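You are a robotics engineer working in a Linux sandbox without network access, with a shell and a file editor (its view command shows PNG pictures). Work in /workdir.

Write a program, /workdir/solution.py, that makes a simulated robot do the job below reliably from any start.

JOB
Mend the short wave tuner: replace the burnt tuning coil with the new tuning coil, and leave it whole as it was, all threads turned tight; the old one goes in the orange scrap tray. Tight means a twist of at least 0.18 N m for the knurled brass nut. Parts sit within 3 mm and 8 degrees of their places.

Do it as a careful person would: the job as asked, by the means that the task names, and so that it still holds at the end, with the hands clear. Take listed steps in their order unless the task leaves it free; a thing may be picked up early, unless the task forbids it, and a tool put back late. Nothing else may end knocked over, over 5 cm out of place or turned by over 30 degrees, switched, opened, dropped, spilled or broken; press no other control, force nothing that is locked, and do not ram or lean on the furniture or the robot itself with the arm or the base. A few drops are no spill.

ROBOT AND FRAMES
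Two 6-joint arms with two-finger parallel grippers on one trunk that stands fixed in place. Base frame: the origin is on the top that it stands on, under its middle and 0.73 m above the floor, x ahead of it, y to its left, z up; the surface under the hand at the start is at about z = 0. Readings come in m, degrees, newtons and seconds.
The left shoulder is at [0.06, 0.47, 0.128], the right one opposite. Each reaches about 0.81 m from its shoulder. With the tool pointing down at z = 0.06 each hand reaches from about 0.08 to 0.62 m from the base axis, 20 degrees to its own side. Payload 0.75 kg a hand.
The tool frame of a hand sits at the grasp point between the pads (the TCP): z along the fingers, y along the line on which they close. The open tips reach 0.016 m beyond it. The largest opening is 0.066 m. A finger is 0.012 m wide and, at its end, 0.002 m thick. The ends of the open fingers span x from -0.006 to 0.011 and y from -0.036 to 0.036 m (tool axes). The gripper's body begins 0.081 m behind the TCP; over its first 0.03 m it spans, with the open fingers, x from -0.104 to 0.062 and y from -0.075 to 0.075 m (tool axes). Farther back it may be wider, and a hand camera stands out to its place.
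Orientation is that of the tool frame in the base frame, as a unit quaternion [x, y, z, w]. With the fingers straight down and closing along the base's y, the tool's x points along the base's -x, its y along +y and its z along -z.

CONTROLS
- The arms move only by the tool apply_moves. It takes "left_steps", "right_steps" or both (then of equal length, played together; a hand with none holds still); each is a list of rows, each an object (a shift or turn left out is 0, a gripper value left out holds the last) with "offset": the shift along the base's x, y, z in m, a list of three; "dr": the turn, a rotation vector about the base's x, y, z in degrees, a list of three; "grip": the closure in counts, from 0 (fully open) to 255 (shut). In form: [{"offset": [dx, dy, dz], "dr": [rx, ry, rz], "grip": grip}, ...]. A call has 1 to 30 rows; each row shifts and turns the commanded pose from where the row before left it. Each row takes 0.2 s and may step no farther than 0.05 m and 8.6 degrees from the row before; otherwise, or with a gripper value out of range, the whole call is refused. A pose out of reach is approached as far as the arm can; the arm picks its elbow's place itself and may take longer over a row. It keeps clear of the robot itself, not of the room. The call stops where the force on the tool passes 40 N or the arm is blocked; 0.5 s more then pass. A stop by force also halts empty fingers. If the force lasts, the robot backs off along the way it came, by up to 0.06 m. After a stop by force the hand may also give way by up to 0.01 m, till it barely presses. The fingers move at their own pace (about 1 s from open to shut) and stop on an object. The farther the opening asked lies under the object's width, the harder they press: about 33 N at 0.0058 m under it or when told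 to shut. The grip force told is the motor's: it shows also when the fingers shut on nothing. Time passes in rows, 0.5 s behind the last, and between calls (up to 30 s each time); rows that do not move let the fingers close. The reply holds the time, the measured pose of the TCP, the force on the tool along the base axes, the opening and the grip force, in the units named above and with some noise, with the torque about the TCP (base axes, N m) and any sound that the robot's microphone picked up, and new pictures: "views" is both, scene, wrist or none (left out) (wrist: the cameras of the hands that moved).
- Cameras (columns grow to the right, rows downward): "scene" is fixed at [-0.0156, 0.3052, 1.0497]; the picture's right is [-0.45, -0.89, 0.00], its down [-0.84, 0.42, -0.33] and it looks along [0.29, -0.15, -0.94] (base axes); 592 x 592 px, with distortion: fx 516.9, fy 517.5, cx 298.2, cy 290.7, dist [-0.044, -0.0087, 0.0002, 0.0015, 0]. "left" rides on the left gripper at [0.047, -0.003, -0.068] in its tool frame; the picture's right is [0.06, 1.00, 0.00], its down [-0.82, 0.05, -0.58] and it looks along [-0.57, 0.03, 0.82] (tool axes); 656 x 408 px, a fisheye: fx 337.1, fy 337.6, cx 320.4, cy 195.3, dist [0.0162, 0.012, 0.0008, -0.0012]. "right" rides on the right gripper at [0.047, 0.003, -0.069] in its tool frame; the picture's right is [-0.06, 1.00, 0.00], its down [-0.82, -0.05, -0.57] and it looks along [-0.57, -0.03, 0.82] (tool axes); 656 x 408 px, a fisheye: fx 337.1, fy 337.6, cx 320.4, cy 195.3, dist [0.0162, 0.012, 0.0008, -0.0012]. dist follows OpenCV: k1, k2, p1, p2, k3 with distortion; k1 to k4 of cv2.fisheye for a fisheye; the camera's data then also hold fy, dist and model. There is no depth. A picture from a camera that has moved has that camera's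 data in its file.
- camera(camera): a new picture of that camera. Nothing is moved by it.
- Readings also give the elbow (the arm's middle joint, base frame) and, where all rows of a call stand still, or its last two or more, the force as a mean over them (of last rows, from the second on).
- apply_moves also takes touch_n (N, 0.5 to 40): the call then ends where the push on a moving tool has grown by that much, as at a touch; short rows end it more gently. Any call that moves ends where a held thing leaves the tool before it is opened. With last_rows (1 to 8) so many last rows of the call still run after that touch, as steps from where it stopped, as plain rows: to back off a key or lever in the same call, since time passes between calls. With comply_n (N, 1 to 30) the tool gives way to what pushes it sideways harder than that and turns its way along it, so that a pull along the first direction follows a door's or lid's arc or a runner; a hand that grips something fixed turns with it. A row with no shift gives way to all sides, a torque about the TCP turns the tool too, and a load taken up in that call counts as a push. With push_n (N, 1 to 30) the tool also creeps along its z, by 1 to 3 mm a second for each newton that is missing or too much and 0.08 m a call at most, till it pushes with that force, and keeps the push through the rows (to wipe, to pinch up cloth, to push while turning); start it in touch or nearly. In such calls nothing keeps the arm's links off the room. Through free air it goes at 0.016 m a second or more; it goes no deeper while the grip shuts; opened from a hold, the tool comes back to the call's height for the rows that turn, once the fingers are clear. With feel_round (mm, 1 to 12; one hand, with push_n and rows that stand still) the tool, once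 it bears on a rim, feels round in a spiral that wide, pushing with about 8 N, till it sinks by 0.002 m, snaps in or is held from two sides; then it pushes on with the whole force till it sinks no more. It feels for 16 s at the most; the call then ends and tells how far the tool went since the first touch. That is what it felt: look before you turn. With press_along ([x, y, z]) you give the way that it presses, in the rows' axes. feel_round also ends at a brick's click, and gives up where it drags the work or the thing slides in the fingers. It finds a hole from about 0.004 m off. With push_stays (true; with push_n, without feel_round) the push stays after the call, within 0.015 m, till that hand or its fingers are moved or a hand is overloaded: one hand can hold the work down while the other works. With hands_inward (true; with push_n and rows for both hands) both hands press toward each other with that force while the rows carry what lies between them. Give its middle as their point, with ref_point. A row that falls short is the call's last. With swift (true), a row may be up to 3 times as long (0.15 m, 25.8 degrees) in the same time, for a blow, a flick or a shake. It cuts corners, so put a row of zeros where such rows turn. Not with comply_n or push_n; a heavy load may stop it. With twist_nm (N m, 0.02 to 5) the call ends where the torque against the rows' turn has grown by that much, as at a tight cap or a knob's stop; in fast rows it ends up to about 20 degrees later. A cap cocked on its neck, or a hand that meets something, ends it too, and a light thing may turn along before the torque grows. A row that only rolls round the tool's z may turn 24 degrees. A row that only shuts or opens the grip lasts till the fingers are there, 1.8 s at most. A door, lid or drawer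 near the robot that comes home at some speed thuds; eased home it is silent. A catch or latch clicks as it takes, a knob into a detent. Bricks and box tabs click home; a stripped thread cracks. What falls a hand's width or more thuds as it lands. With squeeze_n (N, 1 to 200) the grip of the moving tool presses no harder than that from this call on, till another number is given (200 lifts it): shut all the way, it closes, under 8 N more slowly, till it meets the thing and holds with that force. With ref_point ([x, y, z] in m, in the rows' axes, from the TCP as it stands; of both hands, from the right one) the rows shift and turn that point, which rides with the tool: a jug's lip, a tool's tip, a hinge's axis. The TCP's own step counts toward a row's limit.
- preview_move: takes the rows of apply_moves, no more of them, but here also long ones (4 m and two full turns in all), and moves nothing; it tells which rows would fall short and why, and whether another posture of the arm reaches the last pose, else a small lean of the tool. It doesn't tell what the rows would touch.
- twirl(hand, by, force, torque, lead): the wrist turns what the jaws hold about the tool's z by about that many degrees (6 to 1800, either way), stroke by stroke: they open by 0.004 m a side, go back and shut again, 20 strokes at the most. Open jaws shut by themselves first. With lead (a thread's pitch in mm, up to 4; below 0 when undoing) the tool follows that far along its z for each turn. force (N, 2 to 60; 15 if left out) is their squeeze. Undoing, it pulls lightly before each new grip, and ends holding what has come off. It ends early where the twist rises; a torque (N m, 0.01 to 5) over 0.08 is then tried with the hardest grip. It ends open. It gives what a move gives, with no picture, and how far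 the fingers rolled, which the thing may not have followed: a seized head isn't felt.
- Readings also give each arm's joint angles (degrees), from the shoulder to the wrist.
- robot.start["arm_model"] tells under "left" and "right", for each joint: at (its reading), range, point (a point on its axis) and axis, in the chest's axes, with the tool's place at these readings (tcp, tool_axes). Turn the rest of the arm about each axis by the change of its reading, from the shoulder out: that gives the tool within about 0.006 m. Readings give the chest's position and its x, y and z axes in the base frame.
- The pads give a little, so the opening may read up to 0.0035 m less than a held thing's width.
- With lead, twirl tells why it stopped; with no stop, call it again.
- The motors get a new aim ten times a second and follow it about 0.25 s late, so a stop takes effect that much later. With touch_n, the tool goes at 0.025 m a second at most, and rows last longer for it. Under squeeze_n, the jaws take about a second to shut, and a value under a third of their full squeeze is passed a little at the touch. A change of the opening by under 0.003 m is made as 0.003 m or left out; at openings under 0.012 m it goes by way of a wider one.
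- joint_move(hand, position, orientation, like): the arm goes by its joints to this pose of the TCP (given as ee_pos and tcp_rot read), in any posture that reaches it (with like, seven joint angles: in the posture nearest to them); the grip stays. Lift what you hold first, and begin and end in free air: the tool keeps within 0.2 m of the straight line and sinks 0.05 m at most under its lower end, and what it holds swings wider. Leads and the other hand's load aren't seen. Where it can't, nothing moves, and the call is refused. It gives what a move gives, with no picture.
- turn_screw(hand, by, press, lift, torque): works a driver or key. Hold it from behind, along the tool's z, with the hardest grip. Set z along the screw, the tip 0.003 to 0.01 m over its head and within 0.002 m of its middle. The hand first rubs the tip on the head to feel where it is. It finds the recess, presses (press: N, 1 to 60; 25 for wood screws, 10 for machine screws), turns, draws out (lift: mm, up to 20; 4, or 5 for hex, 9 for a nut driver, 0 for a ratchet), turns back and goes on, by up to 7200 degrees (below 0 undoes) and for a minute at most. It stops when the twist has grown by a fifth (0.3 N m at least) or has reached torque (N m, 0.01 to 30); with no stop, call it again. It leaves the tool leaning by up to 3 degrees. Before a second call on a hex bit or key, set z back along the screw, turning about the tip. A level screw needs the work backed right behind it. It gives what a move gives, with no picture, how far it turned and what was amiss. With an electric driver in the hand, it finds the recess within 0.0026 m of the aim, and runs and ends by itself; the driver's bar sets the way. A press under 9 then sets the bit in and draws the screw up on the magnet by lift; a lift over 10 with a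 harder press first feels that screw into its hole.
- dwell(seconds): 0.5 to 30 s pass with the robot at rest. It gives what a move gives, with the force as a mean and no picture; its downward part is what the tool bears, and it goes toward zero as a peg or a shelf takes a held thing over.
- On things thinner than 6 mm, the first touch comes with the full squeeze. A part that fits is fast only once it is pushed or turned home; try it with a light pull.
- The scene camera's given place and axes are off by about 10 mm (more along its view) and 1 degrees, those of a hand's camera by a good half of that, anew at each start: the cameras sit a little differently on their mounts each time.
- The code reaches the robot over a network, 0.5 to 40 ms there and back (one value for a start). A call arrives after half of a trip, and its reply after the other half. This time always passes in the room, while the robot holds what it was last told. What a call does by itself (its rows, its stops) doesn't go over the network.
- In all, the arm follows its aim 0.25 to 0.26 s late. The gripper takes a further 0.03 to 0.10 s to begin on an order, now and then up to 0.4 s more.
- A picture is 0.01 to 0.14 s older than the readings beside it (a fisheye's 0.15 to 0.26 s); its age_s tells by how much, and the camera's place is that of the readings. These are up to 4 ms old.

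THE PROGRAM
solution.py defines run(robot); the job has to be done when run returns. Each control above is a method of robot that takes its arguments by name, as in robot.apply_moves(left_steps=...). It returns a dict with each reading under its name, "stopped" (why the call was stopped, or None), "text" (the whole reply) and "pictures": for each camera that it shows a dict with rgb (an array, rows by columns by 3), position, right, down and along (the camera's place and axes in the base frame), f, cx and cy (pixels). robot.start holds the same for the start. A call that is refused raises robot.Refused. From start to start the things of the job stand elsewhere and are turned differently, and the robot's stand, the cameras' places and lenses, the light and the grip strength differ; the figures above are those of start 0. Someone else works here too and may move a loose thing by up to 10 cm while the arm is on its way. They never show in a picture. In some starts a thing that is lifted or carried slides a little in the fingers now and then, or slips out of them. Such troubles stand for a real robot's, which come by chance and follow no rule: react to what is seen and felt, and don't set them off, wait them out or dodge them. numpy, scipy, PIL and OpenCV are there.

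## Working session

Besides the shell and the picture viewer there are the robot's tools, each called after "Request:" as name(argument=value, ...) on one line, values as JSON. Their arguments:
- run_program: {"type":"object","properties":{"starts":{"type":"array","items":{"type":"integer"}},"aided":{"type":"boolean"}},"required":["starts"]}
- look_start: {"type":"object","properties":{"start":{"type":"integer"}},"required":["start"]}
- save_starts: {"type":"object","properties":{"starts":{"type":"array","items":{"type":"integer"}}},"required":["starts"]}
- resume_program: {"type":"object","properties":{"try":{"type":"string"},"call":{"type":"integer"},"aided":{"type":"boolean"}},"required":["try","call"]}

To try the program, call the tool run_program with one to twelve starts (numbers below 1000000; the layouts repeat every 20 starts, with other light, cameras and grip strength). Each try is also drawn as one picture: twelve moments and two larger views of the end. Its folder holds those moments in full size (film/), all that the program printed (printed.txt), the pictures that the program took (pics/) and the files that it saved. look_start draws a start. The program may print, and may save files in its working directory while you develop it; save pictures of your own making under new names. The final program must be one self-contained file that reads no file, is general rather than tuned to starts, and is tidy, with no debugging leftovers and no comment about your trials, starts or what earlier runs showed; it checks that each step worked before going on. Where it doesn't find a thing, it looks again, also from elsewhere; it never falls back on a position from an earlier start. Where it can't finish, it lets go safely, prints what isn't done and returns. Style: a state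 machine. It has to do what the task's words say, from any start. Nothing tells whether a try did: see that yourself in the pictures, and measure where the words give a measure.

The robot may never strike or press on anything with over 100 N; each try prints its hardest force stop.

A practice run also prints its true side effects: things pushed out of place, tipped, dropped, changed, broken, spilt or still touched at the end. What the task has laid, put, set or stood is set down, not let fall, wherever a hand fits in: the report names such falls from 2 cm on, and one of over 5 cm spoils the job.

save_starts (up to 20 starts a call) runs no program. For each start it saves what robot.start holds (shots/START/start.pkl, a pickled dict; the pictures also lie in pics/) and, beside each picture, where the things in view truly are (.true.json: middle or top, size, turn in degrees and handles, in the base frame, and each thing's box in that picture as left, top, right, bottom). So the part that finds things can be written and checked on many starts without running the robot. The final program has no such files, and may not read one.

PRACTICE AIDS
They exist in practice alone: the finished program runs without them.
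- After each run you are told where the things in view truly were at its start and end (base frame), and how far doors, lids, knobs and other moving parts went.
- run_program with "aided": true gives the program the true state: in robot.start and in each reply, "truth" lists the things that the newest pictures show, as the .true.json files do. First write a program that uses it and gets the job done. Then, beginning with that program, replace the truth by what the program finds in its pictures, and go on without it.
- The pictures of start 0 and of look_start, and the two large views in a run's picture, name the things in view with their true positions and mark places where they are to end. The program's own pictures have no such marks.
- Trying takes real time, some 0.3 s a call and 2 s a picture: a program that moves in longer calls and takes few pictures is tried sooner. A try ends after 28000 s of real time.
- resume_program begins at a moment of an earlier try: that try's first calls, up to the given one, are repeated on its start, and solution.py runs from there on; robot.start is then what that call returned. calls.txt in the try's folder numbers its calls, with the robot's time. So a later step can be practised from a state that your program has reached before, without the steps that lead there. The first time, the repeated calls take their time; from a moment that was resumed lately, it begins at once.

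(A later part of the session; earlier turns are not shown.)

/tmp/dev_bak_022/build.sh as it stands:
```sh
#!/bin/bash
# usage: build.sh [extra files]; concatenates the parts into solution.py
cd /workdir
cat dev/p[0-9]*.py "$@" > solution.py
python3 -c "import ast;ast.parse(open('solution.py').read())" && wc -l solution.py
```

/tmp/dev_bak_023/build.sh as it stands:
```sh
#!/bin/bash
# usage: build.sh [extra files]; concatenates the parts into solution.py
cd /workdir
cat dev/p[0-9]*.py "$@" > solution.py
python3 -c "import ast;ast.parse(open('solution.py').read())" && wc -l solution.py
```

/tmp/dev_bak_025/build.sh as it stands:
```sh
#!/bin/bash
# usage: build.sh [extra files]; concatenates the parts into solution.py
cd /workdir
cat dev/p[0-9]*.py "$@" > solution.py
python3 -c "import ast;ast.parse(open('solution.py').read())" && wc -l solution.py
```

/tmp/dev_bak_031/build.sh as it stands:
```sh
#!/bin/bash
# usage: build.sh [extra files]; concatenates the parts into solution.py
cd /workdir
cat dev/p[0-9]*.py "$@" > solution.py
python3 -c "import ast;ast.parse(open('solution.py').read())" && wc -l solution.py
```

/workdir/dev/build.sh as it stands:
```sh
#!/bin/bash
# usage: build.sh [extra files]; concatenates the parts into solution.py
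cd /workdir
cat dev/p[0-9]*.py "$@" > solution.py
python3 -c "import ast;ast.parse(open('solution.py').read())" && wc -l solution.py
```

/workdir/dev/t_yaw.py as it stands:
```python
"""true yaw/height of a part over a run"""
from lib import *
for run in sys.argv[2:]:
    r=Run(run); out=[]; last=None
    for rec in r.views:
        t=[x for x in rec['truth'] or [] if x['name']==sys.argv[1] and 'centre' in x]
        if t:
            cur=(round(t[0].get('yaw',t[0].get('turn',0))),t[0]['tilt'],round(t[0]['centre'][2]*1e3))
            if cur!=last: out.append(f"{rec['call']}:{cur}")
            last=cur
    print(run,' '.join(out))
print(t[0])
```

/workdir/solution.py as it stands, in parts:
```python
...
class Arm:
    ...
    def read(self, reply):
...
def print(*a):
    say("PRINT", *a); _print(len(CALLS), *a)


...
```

Request:
run_program(starts=[135,115,155,175,137,139,141,143], aided=true)

```text
start 135: the program ran to its end; ended at 880 s after 756 calls; force stops 0; side effects: none; picture: runs/035_start135/film.png
truly, at the start (base frame, m): screening can middle [0.345, -0.09, 0.092], turned -90.0 degrees; new tuning coil middle [0.329, 0.136, 0.026], turned -114.0 degrees; knurled brass nut middle [0.345, -0.09, 0.134], turned -90.0 degrees; orange scrap tray top [0.345, -0.33, 0.014], turned -90.0 degrees; tuner case middle [0.345, -0.05, 0.076], turned -90.0 degrees; tuner repair board middle [0.365, -0.05, 0.01], turned -90.0 degrees; orange scrap tray middle [0.345, -0.33, 0.025], turned -90.0 degrees; blue antistatic t-shirt middle [0.635, -0.168, 0.049], its own corners (two of the hem, then the upper outer ends) [[0.543, -0.176, 0.01], [0.645, -0.148, 0.007], [0.554, -0.296, 0.017], [0.567, -0.108, 0.006]], the middle of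 its top edge [0.743, -0.199, 0.01], 12% lying open; washing basket middle [0.643, -0.19, 0.06], turned -90.0 degrees; tuner leaflet middle [0.645, 0.178, 0.133], turned -90.0 degrees
truly, at the end (base frame, m): screening can middle [0.345, -0.091, 0.092], turned -90.0 degrees; new tuning coil middle [0.345, -0.091, 0.088], turned -89.0 degrees; knurled brass nut middle [0.345, -0.091, 0.134], turned -84.0 degrees; burnt tuning coil middle [0.346, -0.334, 0.03], turned 0.0 degrees; orange scrap tray top [0.345, -0.331, 0.014], turned -90.0 degrees; orange scrap tray middle [0.345, -0.331, 0.025], turned -90.0 degrees; black measuring lead middle [0.461, 0.422, 0.002]; red measuring lead middle [0.461, 0.475, 0.002]; yellow measuring lead middle [0.462, -0.522, 0.002]; blue measuring lead middle [0.461, -0.575, 0.002]; black test plug middle [0.592, 0.436, 0.007], turned -90.0 degrees; red test plug middle [0.592, 0.461, 0.007], turned -90.0 degrees; red test plug middle [0.592, 0.489, 0.007], turned -90.0 degrees; yellow test plug middle [0.592, -0.508, 0.007], turned -90.0 degrees; tuner case middle [0.345, -0.051, 0.076], turned -90.0 degrees; yellow test plug middle [0.592, -0.536, 0.007], turned -90.0 degrees
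748 The nut took 0.28 N m, and 0.30 N m in a new grip, after 6.1 turns.
756 The tuner is mended.

start 115: the program ran to its end; ended at 996 s after 858 calls; force stops 0; side effects: none; picture: runs/035_start115/film.png
truly, at the start (base frame, m): screening can middle [0.345, -0.09, 0.092], turned -90.0 degrees; new tuning coil middle [0.329, 0.136, 0.026], turned -114.0 degrees; knurled brass nut middle [0.345, -0.09, 0.134], turned -90.0 degrees; orange scrap tray top [0.345, -0.33, 0.014], turned -90.0 degrees; tuner case middle [0.345, -0.05, 0.076], turned -90.0 degrees; tuner repair board middle [0.365, -0.05, 0.01], turned -90.0 degrees; orange scrap tray middle [0.345, -0.33, 0.025], turned -90.0 degrees; tuner leaflet middle [0.645, 0.178, 0.133], turned -90.0 degrees; yellow measuring lead middle [0.462, -0.522, 0.002]; blue antistatic t-shirt middle [0.635, -0.167, 0.049], its own corners (two of the hem, then the upper outer ends) [[0.543, -0.176, 0.01], [0.645, -0.148, 0.007], [0.554, -0.296, 0.017], [0.567, -0.108, 0.006]], the middle of its top edge [0.743, -0.199, 0.01], 12% lying open; washing basket middle [0.643, -0.19, 0.06], turned -90.0 degrees
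truly, at the end (base frame, m): screening can middle [0.344, -0.092, 0.092], turned -92.0 degrees; new tuning coil middle [0.343, -0.091, 0.088], turned -90.0 degrees; knurled brass nut middle [0.343, -0.091, 0.134], turned -141.0 degrees; burnt tuning coil middle [0.347, -0.332, 0.03], turned 0.0 degrees; orange scrap tray top [0.345, -0.33, 0.014], turned -90.0 degrees; orange scrap tray middle [0.345, -0.33, 0.025], turned -90.0 degrees; black measuring lead middle [0.461, 0.422, 0.002]; red measuring lead middle [0.461, 0.475, 0.002]; yellow measuring lead middle [0.462, -0.522, 0.002]; blue measuring lead middle [0.461, -0.575, 0.002]; black test plug middle [0.592, 0.408, 0.007], turned -90.0 degrees; black test plug middle [0.592, 0.436, 0.007], turned -90.0 degrees; red test plug middle [0.592, 0.461, 0.007], turned -90.0 degrees; red test plug middle [0.592, 0.489, 0.007], turned -90.0 degrees; yellow test plug middle [0.592, -0.508, 0.007], turned -90.0 degrees; yellow test plug middle [0.592, -0.536, 0.007], turned -90.0 degrees
850 The nut took 0.28 N m, and 0.33 N m in a new grip, after 6.2 turns.
858 The tuner is mended.

start 155: the program ran to its end; ended at 940 s after 821 calls; force stops 0; side effects: none; picture: runs/035_start155/film.png
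truly, at the start (base frame, m): screening can middle [0.345, -0.09, 0.092], turned -90.0 degrees; new tuning coil middle [0.329, 0.136, 0.026], turned -114.0 degrees; knurled brass nut middle [0.345, -0.09, 0.134], turned -90.0 degrees; orange scrap tray top [0.345, -0.33, 0.014], turned -90.0 degrees; tuner case middle [0.345, -0.05, 0.076], turned -90.0 degrees; orange scrap tray middle [0.345, -0.33, 0.025], turned -90.0 degrees; tuner repair board middle [0.365, -0.05, 0.01], turned -90.0 degrees; blue antistatic t-shirt middle [0.635, -0.167, 0.049], its own corners (two of the hem, then the upper outer ends) [[0.543, -0.176, 0.01], [0.645, -0.148, 0.007], [0.554, -0.296, 0.017], [0.567, -0.108, 0.006]], the middle of its top edge [0.743, -0.199, 0.01], 12% lying open; washing basket middle [0.643, -0.19, 0.06], turned -90.0 degrees; yellow measuring lead middle [0.462, -0.522, 0.002]; tuner leaflet middle [0.645, 0.178, 0.133], turned -90.0 degrees; blue measuring lead middle [0.461, -0.575, 0.002]; yellow test plug middle [0.592, -0.508, 0.007], turned -90.0 degrees
truly, at the end (base frame, m): screening can middle [0.346, -0.091, 0.092], turned -91.0 degrees; new tuning coil middle [0.345, -0.091, 0.088], turned -89.0 degrees; knurled brass nut middle [0.345, -0.091, 0.134], turned -95.0 degrees; burnt tuning coil middle [0.346, -0.333, 0.03], turned -1.0 degrees; orange scrap tray top [0.345, -0.331, 0.014], turned -90.0 degrees; orange scrap tray middle [0.345, -0.331, 0.025], turned -90.0 degrees; black measuring lead middle [0.461, 0.422, 0.002]; red measuring lead middle [0.461, 0.475, 0.002]; yellow measuring lead middle [0.462, -0.522, 0.002]; blue measuring lead middle [0.461, -0.575, 0.002]; black test plug middle [0.592, 0.408, 0.007], turned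 -90.0 degrees; black test plug middle [0.592, 0.436, 0.007], turned -90.0 degrees; red test plug middle [0.592, 0.461, 0.007], turned -90.0 degrees; red test plug middle [0.592, 0.489, 0.007], turned -90.0 degrees; yellow test plug middle [0.592, -0.508, 0.007], turned -90.0 degrees; tuner case middle [0.345, -0.051, 0.076], turned -90.0 degrees
813 The nut took 0.31 N m, and 0.33 N m in a new grip, after 6.0 turns.
821 The tuner is mended.

start 175: the program ran to its end; ended at 960 s after 844 calls; force stops 0; side effects: none; picture: runs/035_start175/film.png
truly, at the start (base frame, m): screening can middle [0.345, -0.09, 0.092], turned -90.0 degrees; new tuning coil middle [0.329, 0.136, 0.026], turned -114.0 degrees; knurled brass nut middle [0.345, -0.09, 0.134], turned -90.0 degrees; orange scrap tray top [0.345, -0.33, 0.014], turned -90.0 degrees; tuner case middle [0.345, -0.05, 0.076], turned -90.0 degrees; orange scrap tray middle [0.345, -0.33, 0.025], turned -90.0 degrees; tuner repair board middle [0.365, -0.05, 0.01], turned -90.0 degrees; blue antistatic t-shirt middle [0.635, -0.168, 0.049], its own corners (two of the hem, then the upper outer ends) [[0.543, -0.176, 0.01], [0.645, -0.148, 0.007], [0.554, -0.296, 0.017], [0.567, -0.108, 0.006]], the middle of its top edge [0.743, -0.199, 0.01], 12% lying open; yellow measuring lead middle [0.462, -0.522, 0.002]; washing basket middle [0.643, -0.19, 0.06], turned -90.0 degrees; tuner leaflet middle [0.645, 0.178, 0.133], turned -90.0 degrees; blue measuring lead middle [0.461, -0.575, 0.002]
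truly, at the end (base frame, m): screening can middle [0.343, -0.092, 0.092], turned -91.0 degrees; new tuning coil middle [0.344, -0.092, 0.088], turned 91.0 degrees; knurled brass nut middle [0.344, -0.092, 0.134], turned -134.0 degrees; burnt tuning coil middle [0.337, -0.331, 0.03], turned -180.0 degrees; orange scrap tray top [0.345, -0.331, 0.014], turned -90.0 degrees; orange scrap tray middle [0.345, -0.331, 0.025], turned -90.0 degrees; black measuring lead middle [0.461, 0.422, 0.002]; red measuring lead middle [0.461, 0.475, 0.002]; yellow measuring lead middle [0.462, -0.522, 0.002]; blue measuring lead middle [0.461, -0.575, 0.002]; black test plug middle [0.592, 0.408, 0.007], turned -90.0 degrees; black test plug middle [0.592, 0.436, 0.007], turned -90.0 degrees; red test plug middle [0.592, 0.461, 0.007], turned -90.0 degrees; red test plug middle [0.592, 0.489, 0.007], turned -90.0 degrees; yellow test plug middle [0.592, -0.508, 0.007], turned -90.0 degrees; tuner case middle [0.344, -0.052, 0.076], turned -89.0 degrees
275 Trouble in putting the new coil on the rod: the left hand did not get where it had to go
836 The nut took 0.28 N m, and 0.32 N m in a new grip, after 6.1 turns.
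844 The tuner is mended.

start 137: the program ran to its end; ended at 927 s after 829 calls; force stops 0; side effects: none; picture: runs/035_start137/film.png
truly, at the start (base frame, m): screening can middle [0.345, -0.09, 0.092], turned -90.0 degrees; new tuning coil middle [0.292, 0.147, 0.026], turned 180.0 degrees; knurled brass nut middle [0.345, -0.09, 0.134], turned -90.0 degrees; orange scrap tray top [0.345, -0.33, 0.014], turned -90.0 degrees; tuner case middle [0.345, -0.05, 0.076], turned -90.0 degrees; tuner repair board middle [0.365, -0.05, 0.01], turned -90.0 degrees; orange scrap tray middle [0.345, -0.33, 0.025], turned -90.0 degrees; tuner leaflet middle [0.645, 0.178, 0.133], turned -90.0 degrees; blue antistatic t-shirt middle [0.635, -0.168, 0.049], its own corners (two of the hem, then the upper outer ends) [[0.543, -0.176, 0.01], [0.645, -0.148, 0.007], [0.554, -0.296, 0.017], [0.567, -0.108, 0.006]], the middle of its top edge [0.743, -0.199, 0.01], 12% lying open; washing basket middle [0.643, -0.19, 0.06], turned -90.0 degrees
truly, at the end (base frame, m): screening can middle [0.344, -0.091, 0.092], turned -92.0 degrees; new tuning coil middle [0.344, -0.092, 0.088], turned 90.0 degrees; knurled brass nut middle [0.344, -0.092, 0.134], turned -137.0 degrees; burnt tuning coil middle [0.34, -0.331, 0.03], turned 179.0 degrees; orange scrap tray top [0.344, -0.331, 0.014], turned -90.0 degrees; orange scrap tray middle [0.344, -0.331, 0.025], turned -90.0 degrees; black measuring lead middle [0.461, 0.422, 0.002]; red measuring lead middle [0.461, 0.475, 0.002]; yellow measuring lead middle [0.462, -0.522, 0.002]; blue measuring lead middle [0.461, -0.575, 0.002]; black test plug middle [0.592, 0.408, 0.007], turned -90.0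 degrees; black test plug middle [0.592, 0.436, 0.007], turned -90.0 degrees; red test plug middle [0.592, 0.461, 0.007], turned -90.0 degrees; yellow test plug middle [0.592, -0.508, 0.007], turned -90.0 degrees; red test plug middle [0.592, 0.489, 0.007], turned -90.0 degrees; yellow test plug middle [0.592, -0.536, 0.007], turned -90.0 degrees
821 The nut took 0.32 N m, and 0.32 N m in a new grip, after 6.2 turns.
829 The tuner is mended.

start 139: the program ran to its end; ended at 924 s after 804 calls; force stops 0; side effects: none; picture: runs/035_start139/film.png
truly, at the start (base frame, m): screening can middle [0.345, -0.09, 0.092], turned -90.0 degrees; new tuning coil middle [0.364, 0.26, 0.026], turned 175.0 degrees; knurled brass nut middle [0.345, -0.09, 0.134], turned -90.0 degrees; orange scrap tray top [0.345, -0.33, 0.014], turned -90.0 degrees; tuner case middle [0.345, -0.05, 0.076], turned -90.0 degrees; orange scrap tray middle [0.345, -0.33, 0.025], turned -90.0 degrees; tuner repair board middle [0.365, -0.05, 0.01], turned -90.0 degrees; blue antistatic t-shirt middle [0.635, -0.168, 0.049], its own corners (two of the hem, then the upper outer ends) [[0.543, -0.176, 0.01], [0.645, -0.148, 0.007], [0.554, -0.296, 0.017], [0.567, -0.108, 0.006]], the middle of its top edge [0.743, -0.199, 0.01], 12% lying open; tuner leaflet middle [0.645, 0.178, 0.133], turned -90.0 degrees; washing basket middle [0.643, -0.19, 0.06], turned -90.0 degrees
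truly, at the end (base frame, m): screening can middle [0.345, -0.091, 0.092], turned -91.0 degrees; new tuning coil middle [0.345, -0.091, 0.088], turned 90.0 degrees; knurled brass nut middle [0.345, -0.091, 0.134], turned -113.0 degrees; burnt tuning coil middle [0.345, -0.331, 0.03], turned -1.0 degrees; orange scrap tray top [0.345, -0.331, 0.014], turned -90.0 degrees; orange scrap tray middle [0.345, -0.331, 0.025], turned -90.0 degrees; black measuring lead middle [0.461, 0.422, 0.002]; red measuring lead middle [0.461, 0.475, 0.002]; yellow measuring lead middle [0.462, -0.522, 0.002]; blue measuring lead middle [0.461, -0.575, 0.002]; black test plug middle [0.592, 0.408, 0.007], turned -90.0 degrees; black test plug middle [0.592, 0.436, 0.007], turned -90.0 degrees; red test plug middle [0.592, 0.461, 0.007], turned -90.0 degrees; red test plug middle [0.592, 0.489, 0.007], turned -90.0 degrees; yellow test plug middle [0.592, -0.508, 0.007], turned -90.0 degrees; tuner case middle [0.345, -0.051, 0.076], turned -90.0 degrees
796 The nut took 0.30 N m, and 0.38 N m in a new grip, after 6.2 turns.
804 The tuner is mended.

start 141: the program ran to its end; ended at 987 s after 854 calls; force stops 0; side effects: none; picture: runs/035_start141/film.png
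truly, at the start (base frame, m): screening can middle [0.345, 0.06, 0.092], turned -90.0 degrees; new tuning coil middle [0.339, 0.415, 0.026], turned -175.0 degrees; knurled brass nut middle [0.345, 0.06, 0.134], turned -90.0 degrees; orange scrap tray top [0.345, -0.18, 0.014], turned -90.0 degrees; tuner case middle [0.345, 0.1, 0.076], turned -90.0 degrees; orange scrap tray middle [0.345, -0.18, 0.025], turned -90.0 degrees; tuner repair board middle [0.365, 0.1, 0.01], turned -90.0 degrees; blue antistatic t-shirt middle [0.635, -0.017, 0.049], its own corners (two of the hem, then the upper outer ends) [[0.543, -0.026, 0.01], [0.645, 0.002, 0.007], [0.554, -0.146, 0.017], [0.567, 0.042, 0.006]], the middle of its top edge [0.743, -0.049, 0.01], 12% lying open; washing basket middle [0.643, -0.04, 0.06], turned -90.0 degrees; tuner leaflet middle [0.645, 0.328, 0.133], turned -90.0 degrees
truly, at the end (base frame, m): screening can middle [0.343, 0.059, 0.092], turned -93.0 degrees; knurled brass nut middle [0.343, 0.059, 0.134], turned -145.0 degrees; burnt tuning coil middle [0.341, -0.179, 0.03], turned -179.0 degrees; orange scrap tray top [0.345, -0.181, 0.014], turned -90.0 degrees; blue measuring lead middle [0.461, -0.425, 0.002]; yellow measuring lead middle [0.462, -0.372, 0.002]; orange scrap tray middle [0.345, -0.181, 0.025], turned -90.0 degrees; black measuring lead middle [0.461, 0.572, 0.002]; tuner case middle [0.344, 0.099, 0.076], turned -91.0 degrees; red measuring lead middle [0.461, 0.625, 0.002]; blue test plug middle [0.592, -0.411, 0.007], turned -90.0 degrees; yellow test plug middle [0.592, -0.386, 0.007], turned -90.0 degrees; tuner repair board middle [0.365, 0.099, 0.01], turned -90.0 degrees; blue test plug middle [0.592, -0.439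, 0.007], turned -90.0 degrees; yellow test plug middle [0.592, -0.358, 0.007], turned -90.0 degrees; tuner leaflet middle [0.645, 0.328, 0.133], turned -90.0 degrees
846 The nut took 0.32 N m, and 0.30 N m in a new grip, after 6.0 turns.
854 The tuner is mended.

start 143: the program ran to its end; ended at 913 s after 805 calls; force stops 0; side effects: none; picture: runs/035_start143/film.png
truly, at the start (base frame, m): screening can middle [0.345, -0.04, 0.092], turned -90.0 degrees; new tuning coil middle [0.255, 0.197, 0.026], turned -177.0 degrees; knurled brass nut middle [0.345, -0.04, 0.134], turned -90.0 degrees; orange scrap tray top [0.345, -0.28, 0.014], turned -90.0 degrees; tuner case middle [0.345, 0.0, 0.076], turned -90.0 degrees; tuner repair board middle [0.365, 0.0, 0.01], turned -90.0 degrees; orange scrap tray middle [0.345, -0.28, 0.025], turned -90.0 degrees; tuner leaflet middle [0.645, 0.228, 0.133], turned -90.0 degrees; blue antistatic t-shirt middle [0.635, -0.117, 0.049], its own corners (two of the hem, then the upper outer ends) [[0.543, -0.126, 0.01], [0.645, -0.098, 0.007], [0.554, -0.246, 0.017], [0.567, -0.058, 0.006]], the middle of its top edge [0.743, -0.149, 0.01], 12% lying open; washing basket middle [0.643, -0.14, 0.06], turned -90.0 degrees; yellow measuring lead middle [0.462, -0.472, 0.002]
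truly, at the end (base frame, m): screening can middle [0.344, -0.041, 0.092], turned -93.0 degrees; new tuning coil middle [0.345, -0.041, 0.088], turned 89.0 degrees; knurled brass nut middle [0.345, -0.041, 0.134], turned -123.0 degrees; burnt tuning coil middle [0.345, -0.283, 0.03], turned -179.0 degrees; orange scrap tray top [0.345, -0.28, 0.014], turned -90.0 degrees; orange scrap tray middle [0.345, -0.28, 0.025], turned -90.0 degrees; black measuring lead middle [0.461, 0.472, 0.002]; yellow measuring lead middle [0.462, -0.472, 0.002]; red measuring lead middle [0.461, 0.525, 0.002]; blue measuring lead middle [0.461, -0.525, 0.002]; black test plug middle [0.592, 0.458, 0.007], turned -90.0 degrees; black test plug middle [0.592, 0.486, 0.007], turned -90.0 degrees; yellow test plug middle [0.592, -0.458, 0.007], turned -90.0 degrees; yellow test plug middle [0.592, -0.486, 0.007], turned -90.0 degrees; red test plug middle [0.592, 0.511, 0.007], turned -90.0 degrees; blue test plug middle [0.592, -0.511, 0.007], turned -90.0 degrees
797 The nut took 0.32 N m, and 0.31 N m in a new grip, after 6.2 turns.
805 The tuner is mended.
```

```bash
cd /workdir/dev; export PYTHONPATH=.:$PYTHONPATH; ./L 035_start135 0 14 160; ./L 035_start175 262 300 200; for s in 135 155 141; do python3 t_yaw.py "knurled brass nut" 035_start$s | head -1 | cut -c1-1200; done; ./L 035_start135 700 756 100 | grep -v settle | tail -42
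```

```text
   0 STATE survey
   1   tuner True 5 93/0.62 rod moved in view [347.  -90.8 -10.7] err [-5.3 -1.2  0. ] tilt 0/0
   2   tuner True 1 96/0.60 rod moved in view [-12.9   8.9   1.9] err [-1.7 -3.4  0. ] tilt 0/0
   4   reset aim [ 0.  -1.1  1.  -0.  -0.5  0. ]
   7   tuner True 1 115/0.68 rod moved in view [-1.  -2.5  2.8] err [-0.3 -3.2  0. ] tilt 0/0
  10   tuner True 1 96/0.59 rod moved in view [-0.1 -2.   0.5] err [ 1.6 -5.3  0. ] tilt 0/0
  13   tuner True 1 111/0.78 rod moved in view [0.5 0.4 0. ] err [ 1.8 -5.   0. ] tilt 0/0
 263   settle 2 [-0.4  0.6  0.1  0.4 -0.5 -0.3]
 264 gripped l w 31.3 up -1.3 tw 0.05 load [  9.3 213.6  26. ]
 269   feel 7.0 True 5 l w 31.3 up -0.9 tw 0.02 load [ 12.7 213.   33.4]
 272   hold True 4 99/0.82 change [-0.1  0.1  0.3  0.2 -0.4  0.4] err [ 2.6 -4.9  0.6] tilt 91/90
 275   hold True 9 47/0.90 change [-10.8  -0.3  13.3  -0.2  44.1  -0.2] err [ 3.7 -2.  -0. ] tilt 44/46
 275   tuner True 1 66/0.79 rod moved in view [ 0.1  0.1 -0.2] err [ 3.5 -4.5  0. ] tilt 0/0
 275 PRINT Trouble in putting the new coil on the rod: the left hand did not get where it had to go
 275 STATE recover
 280   hold True 4 47/0.89 change [-0.5 -0.   0.6 -0.2 -0.9 -0.1] err [ 3.  -7.1  1.6] tilt 66/63
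 284   feel -9.6 False 3 l w 30.4 up 6.9 tw -0.06 load [-27.2 210.7  48.3]
 284 lowered -1.5 l w 30.4 up 6.9 tw -0.06 load [-27.2 210.7  48.3]
 285   exert [0. 0. 0.] l w 30.4 up -0.4 tw 0.05 load [-27.3 210.   48.1]
 287 STATE lay_on_new_coil
 291   see new coil 124/0.92 [309.7 113.9  26. ]  err [ 4.4 -5.8  0.7] tilt 91/90
 291 plan new coil ('left', -55, array([ 65.9,  16.1, 117.8, -57.8,  33.3,  92.9]))
 295   see new coil 126/0.82 [308.3 115.2  26.1]  err [ 2.9 -4.8  0. ] tilt 90/90
 298   settle 2 [-0.4 -0.1 -0.6  0.1 -0.8  0.5]
 299 gripped l w 31.4 up -0.4 tw 0.01 load [-41.  211.2  26.9]
035_start135 1:(-90, 0, 134) 52:(-161, 0, 135) 60:(127, 0, 136) 67:(56, 0, 137) 75:(-12, 0, 137) 82:(-94, 0, 138) 97:(-165, 0, 139) 106:(125, 0, 140) 121:(54, 2, 164) 124:(-80, 1, 50) 134:(-80, 0, 7) 375:(-81, 0, 52) 378:(-67, 1, 164) 382:(-67, 0, 152) 392:(-67, 0, 140) 454:(14, 0, 140) 496:(85, 0, 139) 539:(143, 0, 138) 583:(-155, 0, 137) 630:(-83, 0, 136) 673:(-26, 0, 135) 717:(39, 0, 135) 743:(-84, 0, 134)
035_start155 1:(-90, 0, 134) 56:(-161, 0, 135) 65:(127, 0, 136) 75:(56, 0, 137) 82:(-13, 0, 137) 94:(-97, 0, 138) 108:(-169, 0, 139) 122:(122, 0, 140) 139:(51, 0, 161) 142:(-83, 1, 50) 152:(-84, 0, 7) 385:(-83, 0, 51) 388:(-84, 1, 162) 392:(-83, 1, 149) 425:(-83, 1, 150) 450:(-83, 0, 140) 472:(-81, 0, 140) 515:(-12, 0, 139) 560:(52, 0, 139) 607:(105, 0, 138) 652:(169, 0, 137) 695:(-128, 0, 136) 740:(-77, 0, 135) 783:(-15, 0, 134) 806:(-93, 0, 134) 820:(-95, 0, 134)
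035_start141 1:(-90, 0, 134) 53:(-161, 0, 135) 61:(127, 0, 136) 68:(59, 0, 137) 76:(-14, 0, 137) 88:(-79, 0, 138) 108:(-158, 0, 139) 122:(131, 0, 140) 135:(61, 1, 166) 138:(-100, 1, 54) 150:(-100, 0, 7) 411:(-105, 0, 51) 414:(-121, 2, 162) 418:(-121, 2, 155) 449:(-123, 0, 149) 466:(-123, 0, 140) 475:(-124, 0, 140) 491:(-125, 0, 140) 540:(-55, 0, 140) 585:(-1, 0, 139) 631:(70, 0, 138) 678:(136, 0, 137) 723:(-152, 0, 136) 766:(-98, 0, 135) 809:(-26, 0, 135) 838:(-144, 0, 134) 853:(-145, 0, 134)
 706   roll 9.0 r w 25.1 up 3.3 tw 0.09 load [ -0.5  -0.2 141.2]
 707   roll 9.0 r w 25.1 up 3.0 tw 0.08 load [ -0.5  -0.1 141.1]
 708   roll 9.0 r w 25.1 up 3.4 tw 0.10 load [ -0.4  -0.1 141.2]
 709   roll 9.0 r w 25.1 up 1.5 tw 0.12 load [ -0.5  -0.2 141.2]
 710   roll 9.0 r w 25.1 up 2.1 tw 0.06 load [ -0.3  -0.2 141.1]
 711   roll 9.0 r w 25.1 up 2.9 tw 0.08 load [ -0.3  -0.2 141.1]
 712   exert [0. 0. 0.] r w 25.1 up -3.1 tw -0.03 load [ -0.3  -0.2 141.1]
 715   roll -298.0 r w 40.0 up -0.5 tw -0.02 tool [  0.1   0.9 155.6]
 717   tuner True 1 104/0.80 rod moved in view [-0.1 -0.5  0.1] err [ 2.7 -4.1  0. ] tilt 0/0
 717   see nut 78/0.88 [347.1 -95.2 141.1] rod err [ 2.2 -4.2 -0.4] tilt 1/0
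 720 gripped r w 23.6 up 0.4 tw -0.03 load [ -0.5  -0.1 141.1]
 721   exert [-0. -0. -1.] r w 23.6 up 5.3 tw -0.00 load [ -0.4  -0.  141. ]
 722   roll 2.0 r w 23.6 up 1.8 tw 0.09 load [ -0.4  -0.  141.1]
 723   roll 9.0 r w 23.6 up 3.2 tw 0.06 load [ -0.4   0.1 141. ]
 724   roll 9.0 r w 23.6 up 3.6 tw 0.03 load [ -0.4   0.  141. ]
 725   roll 9.0 r w 23.6 up 2.3 tw 0.09 load [ -0.4  -0.  141. ]
 726   roll 9.0 r w 23.6 up 3.4 tw 0.07 load [ -0.3   0.  140.9]
 727   roll 9.0 r w 23.6 up 2.2 tw 0.04 load [ -0.3  -0.  140.9]
 728   roll 9.0 r w 23.6 up -0.1 tw 0.10 load [ -0.3   0.  140.9]
 729   roll 9.0 r w 23.6 up -0.1 tw 0.07 load [ -0.3   0.  140.9]
 730   roll 9.0 r w 23.6 up 0.3 tw 0.09 load [ -0.2  -0.  140.8]
 731   roll 9.0 r w 23.6 up 0.7 tw 0.08 load [ -0.3  -0.  140.8]
 732   roll 9.0 r w 23.6 up 0.1 tw 0.07 load [ -0.2  -0.  140.8]
 733   roll 9.0 r w 23.6 up 1.5 tw 0.10 load [ -0.1  -0.  140.8]
 734   roll 9.0 r w 23.6 up 1.5 tw 0.13 load [ -0.1  -0.1 140.8]
 735   roll 8.7 r w 23.6 up 1.2 tw 0.29 load [ -0.1  -0.1 140.8]
 736   roll 3.2 r w 23.6 up 1.2 tw 0.37 load [ -0.2  -0.1 140.8]
 737   roll 1.0 r w 23.6 up 0.1 tw 0.36 load [ -0.2  -0.2 140.8]
 738   exert [0. 0. 0.] r w 23.6 up -0.8 tw 0.05 load [ -0.2  -0.1 140.8]
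 741   roll -121.9 r w 40.6 up -0.9 tw -0.07 tool [ -0.1  -0.1 155.7]
 743   tuner True 1 108/0.83 rod moved in view [ 0.1 -0.1  0. ] err [ 2.8 -4.2  0. ] tilt 0/0
 743   see nut 75/0.83 [347.4 -95.4 141.2] rod err [ 2.6 -4.4  0.7] tilt 2/0
 745 gripped r w 25.1 up 0.7 tw 0.09 load [ -0.8  -0.2 141.2]
 746   exert [-0. -0. -1.] r w 25.1 up 3.0 tw 0.01 load [ -0.8  -0.2 141.2]
 747   roll 2.0 r w 25.1 up 4.2 tw 0.40 load [ -0.7  -0.1 141.2]
 748   roll 1.0 r w 25.1 up 5.1 tw 0.38 load [ -0.5  -0.  141.2]
 748 PRINT The nut took 0.28 N m, and 0.30 N m in a new grip, after 6.1 turns.
 749   exert [0. 0. 0.] r w 25.1 up -3.8 tw 0.08 load [ -0.7  -0.1 141.2]
 751 STATE check_work
 755   tuner True 1 174/0.95 rod moved in view [-0.2  0.   0.3] err [ 2.1 -4.5  0. ] tilt 0/0
 755   see nut 74/0.83 [346.9 -95.5 140.9] rod err [ 1.9 -4.5  0.4] tilt 0/0
 756 PRINT The tuner is mended.
```

```bash
cd /workdir; dev/build.sh; python3 - <<'E'
import ast,re,collections
src=open('solution.py').read(); t=ast.parse(src)
names=collections.Counter(re.findall(r'[A-Za-z_]\w*',re.sub(r'#.*','',src)))
defs=set()
for n in ast.walk(t):
    if isinstance(n,(ast.FunctionDef,ast.ClassDef)): defs.add(n.name)
    if isinstance(n,ast.Name) and isinstance(n.ctx,ast.Store): defs.add(n.id)
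    if isinstance(n,ast.Attribute) and isinstance(n.ctx,ast.Store): defs.add(n.attr)
    if isinstance(n,ast.alias): defs.add(n.asname or n.name)
    if isinstance(n,ast.arg): defs.add(n.arg)
print('once',sorted(d for d in defs if names[d]<2))
loads=collections.Counter()
for n in ast.walk(t):
    if isinstance(n,ast.Attribute) and isinstance(n.ctx,ast.Load): loads[n.attr]+=1
print('attrs never read',{n.attr for n in ast.walk(t) if isinstance(n,ast.Attribute) and isinstance(n.ctx,ast.Store) and not loads[n.attr]})
for f in ast.walk(t):
    if isinstance(f,ast.FunctionDef):
        st={n.id for n in ast.walk(f) if isinstance(n,ast.Name) and isinstance(n.ctx,ast.Store)}|{a.arg for a in f.args.args}
        ld={n.id for n in ast.walk(f) if isinstance(n,ast.Name) and isinstance(n.ctx,ast.Load)}
        u=st-ld-{'_','self'}
        if u: print(f.name,u)
print('long',[(i+1,len(l)) for i,l in enumerate(src.split('\n')) if len(l)>120])
print([i+1 for i,l in enumerate(src.split('\n')) if l!=l.rstrip()])
E
grep -n -B3 "^# -----" solution.py | cut -c1-80; which pyflakes pycodestyle flake8
```

```text
2202 solution.py
once ['__add__', '__matmul__', '__sub__']
attrs never read set()
outline {'eye'}
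rests {'ground'}
long [(510, 121), (614, 121), (626, 121), (939, 121), (981, 121), (1191, 122), (1235, 123), (1238, 126), (1278, 128), (1305, 129), (1447, 129), (1458, 122), (1484, 127), (1690, 123), (1691, 124), (1692, 126), (1810, 126), (1814, 124), (2027, 124), (2059, 121), (2184, 121)]
[]
25-    """A step did not work out."""
26-
27-
28:# ---------------------------------------------------------------- geometry
--
117-    return np.diag(np.r_[np.broadcast_to(shift, 3), np.broadcast_to(angle, 3
118-
119-
120:# ---------------------------------------------------------------- the arms
--
439-        return self.shift_aim(arm, np.eye(6)[5] * arm.clockwise * angle, int
440-
441-
442:# ---------------------------------------------------------------- pictures
--
713-    return edges
714-
715-
716:# ---------------------------------------------------------------- the thing
--
1042-    return best_fit(view, outline, guesses, grid(X * step, Y * step, int(th
1043-
1044-
1045:# ---------------------------------------------------------------- calibrat
--
1147-        return self.note(view, found)
1148-
1149-
1150:# ---------------------------------------------------------------- free spa
--
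1239-    return lacks @ lacks + 0.3 * (postures[0][5] / np.pi) ** 2 + 0.15 * pos
1240-
1241-
1242:# ---------------------------------------------------------------- the benc
--
1486-              (0.0, 0.36), (0.11, -0.14), (0.09, 0.32), (-0.11, 0.12)]
1487-
1488-
1489:# ---------------------------------------------------------------- handling
--
1845-                return self.lower(arm, loose + offset / 2)
1846-        raise Trouble(f"the {part.name} does not go over the rod")
1847-
1848:# ---------------------------------------------------------------- the jobwhich: no pyflakes in (/usr/local/sbin:/usr/local/bin:/usr/sbin:/usr/bin:/sbin:/bin)
which: no pycodestyle in (/usr/local/sbin:/usr/local/bin:/usr/sbin:/usr/bin:/sbin:/bin)
which: no flake8 in (/usr/local/sbin:/usr/local/bin:/usr/sbin:/usr/bin:/sbin:/bin)
```

```bash
cd /workdir/dev; for f in p[0-9]*.py; do awk -v f=$f 'length>120{print f": "$0}' $f; done
```

```text
p3_vision.py:             rim = self.project(np.vstack([tip + (far - tip) * 1.8 * shares[::-1], near + (back - near) * 1.75 * shares]))
p3_vision.py:                                       rows.T @ (weights * misses) - prior @ (np.r_[pose.change_from(guess), 0] + change))
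p3_vision.py:             points, along, outward = pose @ edges.points[::2], edges.along[::2] @ pose.R.T, edges.outward[::2] @ pose.R.T
p4_things.py:         """A knurled head on a narrower collar.  Seen from the side, its faces mirror the board and lose their colour."""
p4_things.py:                 + flanks(eye, self.radius, first, 0, grey_edge) + flanks(eye, self.radius, -self.height, last, grey_edge)
p6_room.py:         rows += [np.c_[tool @ spheres[:, :3], spheres[:, 3]], np.c_[np.linspace(joints[4], joints[2], 6)[1:], [0.04] * 5]]
p6_room.py:     finger_gap, hand_gap = (clearance(arm, postures, spheres, solids) for spheres in (finger_spheres(width), HAND_SPHERES))
p6_room.py:     lacks = np.maximum([(14 * DEG - ease) / (8 * DEG), (20 * MM - hand_gap) / (12 * MM), (3 * MM - finger_gap) / (2 * MM)], 0)
p7_bench.py:         self.robot_posts = [Cylinder(Pose(), 0.08, 0, 1)] + [Cylinder(Pose(arm.shoulder), 0.08, -1, 0.03) for arm in robot.arms]
p7_bench.py:         return part in self.places and norm((self.tuner.inv() @ part.middle(self.places[part]))[:2] - PARKING[part]).min() < 0.02
p7_bench.py:             if thing is not without and norm(pose.p - view.pose.p) < 0.4 and view.shows(view.project(pose.p), thing is not TRAY):
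p7_bench.py:         for pixel in [pixel for pixel in patches(view, thing) if self.may_be_at(thing, view.at_height(pixel, 0.04))][:12]:
p7_bench.py:            CAN: [(-0.1, -0.125), (-0.1, 0.19), (-0.105, -0.09), (-0.105, 0.16), (-0.105, -0.19), (0.115, -0.10), (0.12, 0.06)]}
p8_hands.py:         """Lying poses at the free places; best are those with the top towards a shoulder, whence it is easily stood up."""
p8_hands.py:         return [part.lying(spot, heading(min((arm.shoulder - spot for arm in self.robot.arms), key=norm)) + way * DEG, lean)
p8_hands.py:                 for way in (0, 30, -30, 60, -60, 90, -90, 135, -135, 180) for spot in self.bench.free_spots(part, SPARE_ROOM)]
p8_hands.py:         marks = [Z * ROD_TOP, Z * (ROD_TOP - 10 * MM), *(e.points for e in TUNER.outline(tuner.inv() @ (tool @ arm.mount.p)))]
p8_hands.py:             if (shown[:2].all() and shown.sum() > 22 and len(missed) < 3 and all(norm(shift - old) > 0.02 for old in missed)
p9_job.py:                     pulls.append((strain + tilt / 40, Plan(puller, grasp, spun), hand_cloud(puller, tools, opening(BURNT))))
p9_job.py:             if "pop" in robot.heard or arm.tool.p[2] - start.p[2] > 5 * MM + 3 * max(0, holder.tool.p[2] - holding.p[2]):
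p9_job.py:                 print(f"The nut took {before:.2f} N m, and {twist:.2f} N m in a new grip, after {self.turns:.1f} turns.")
```

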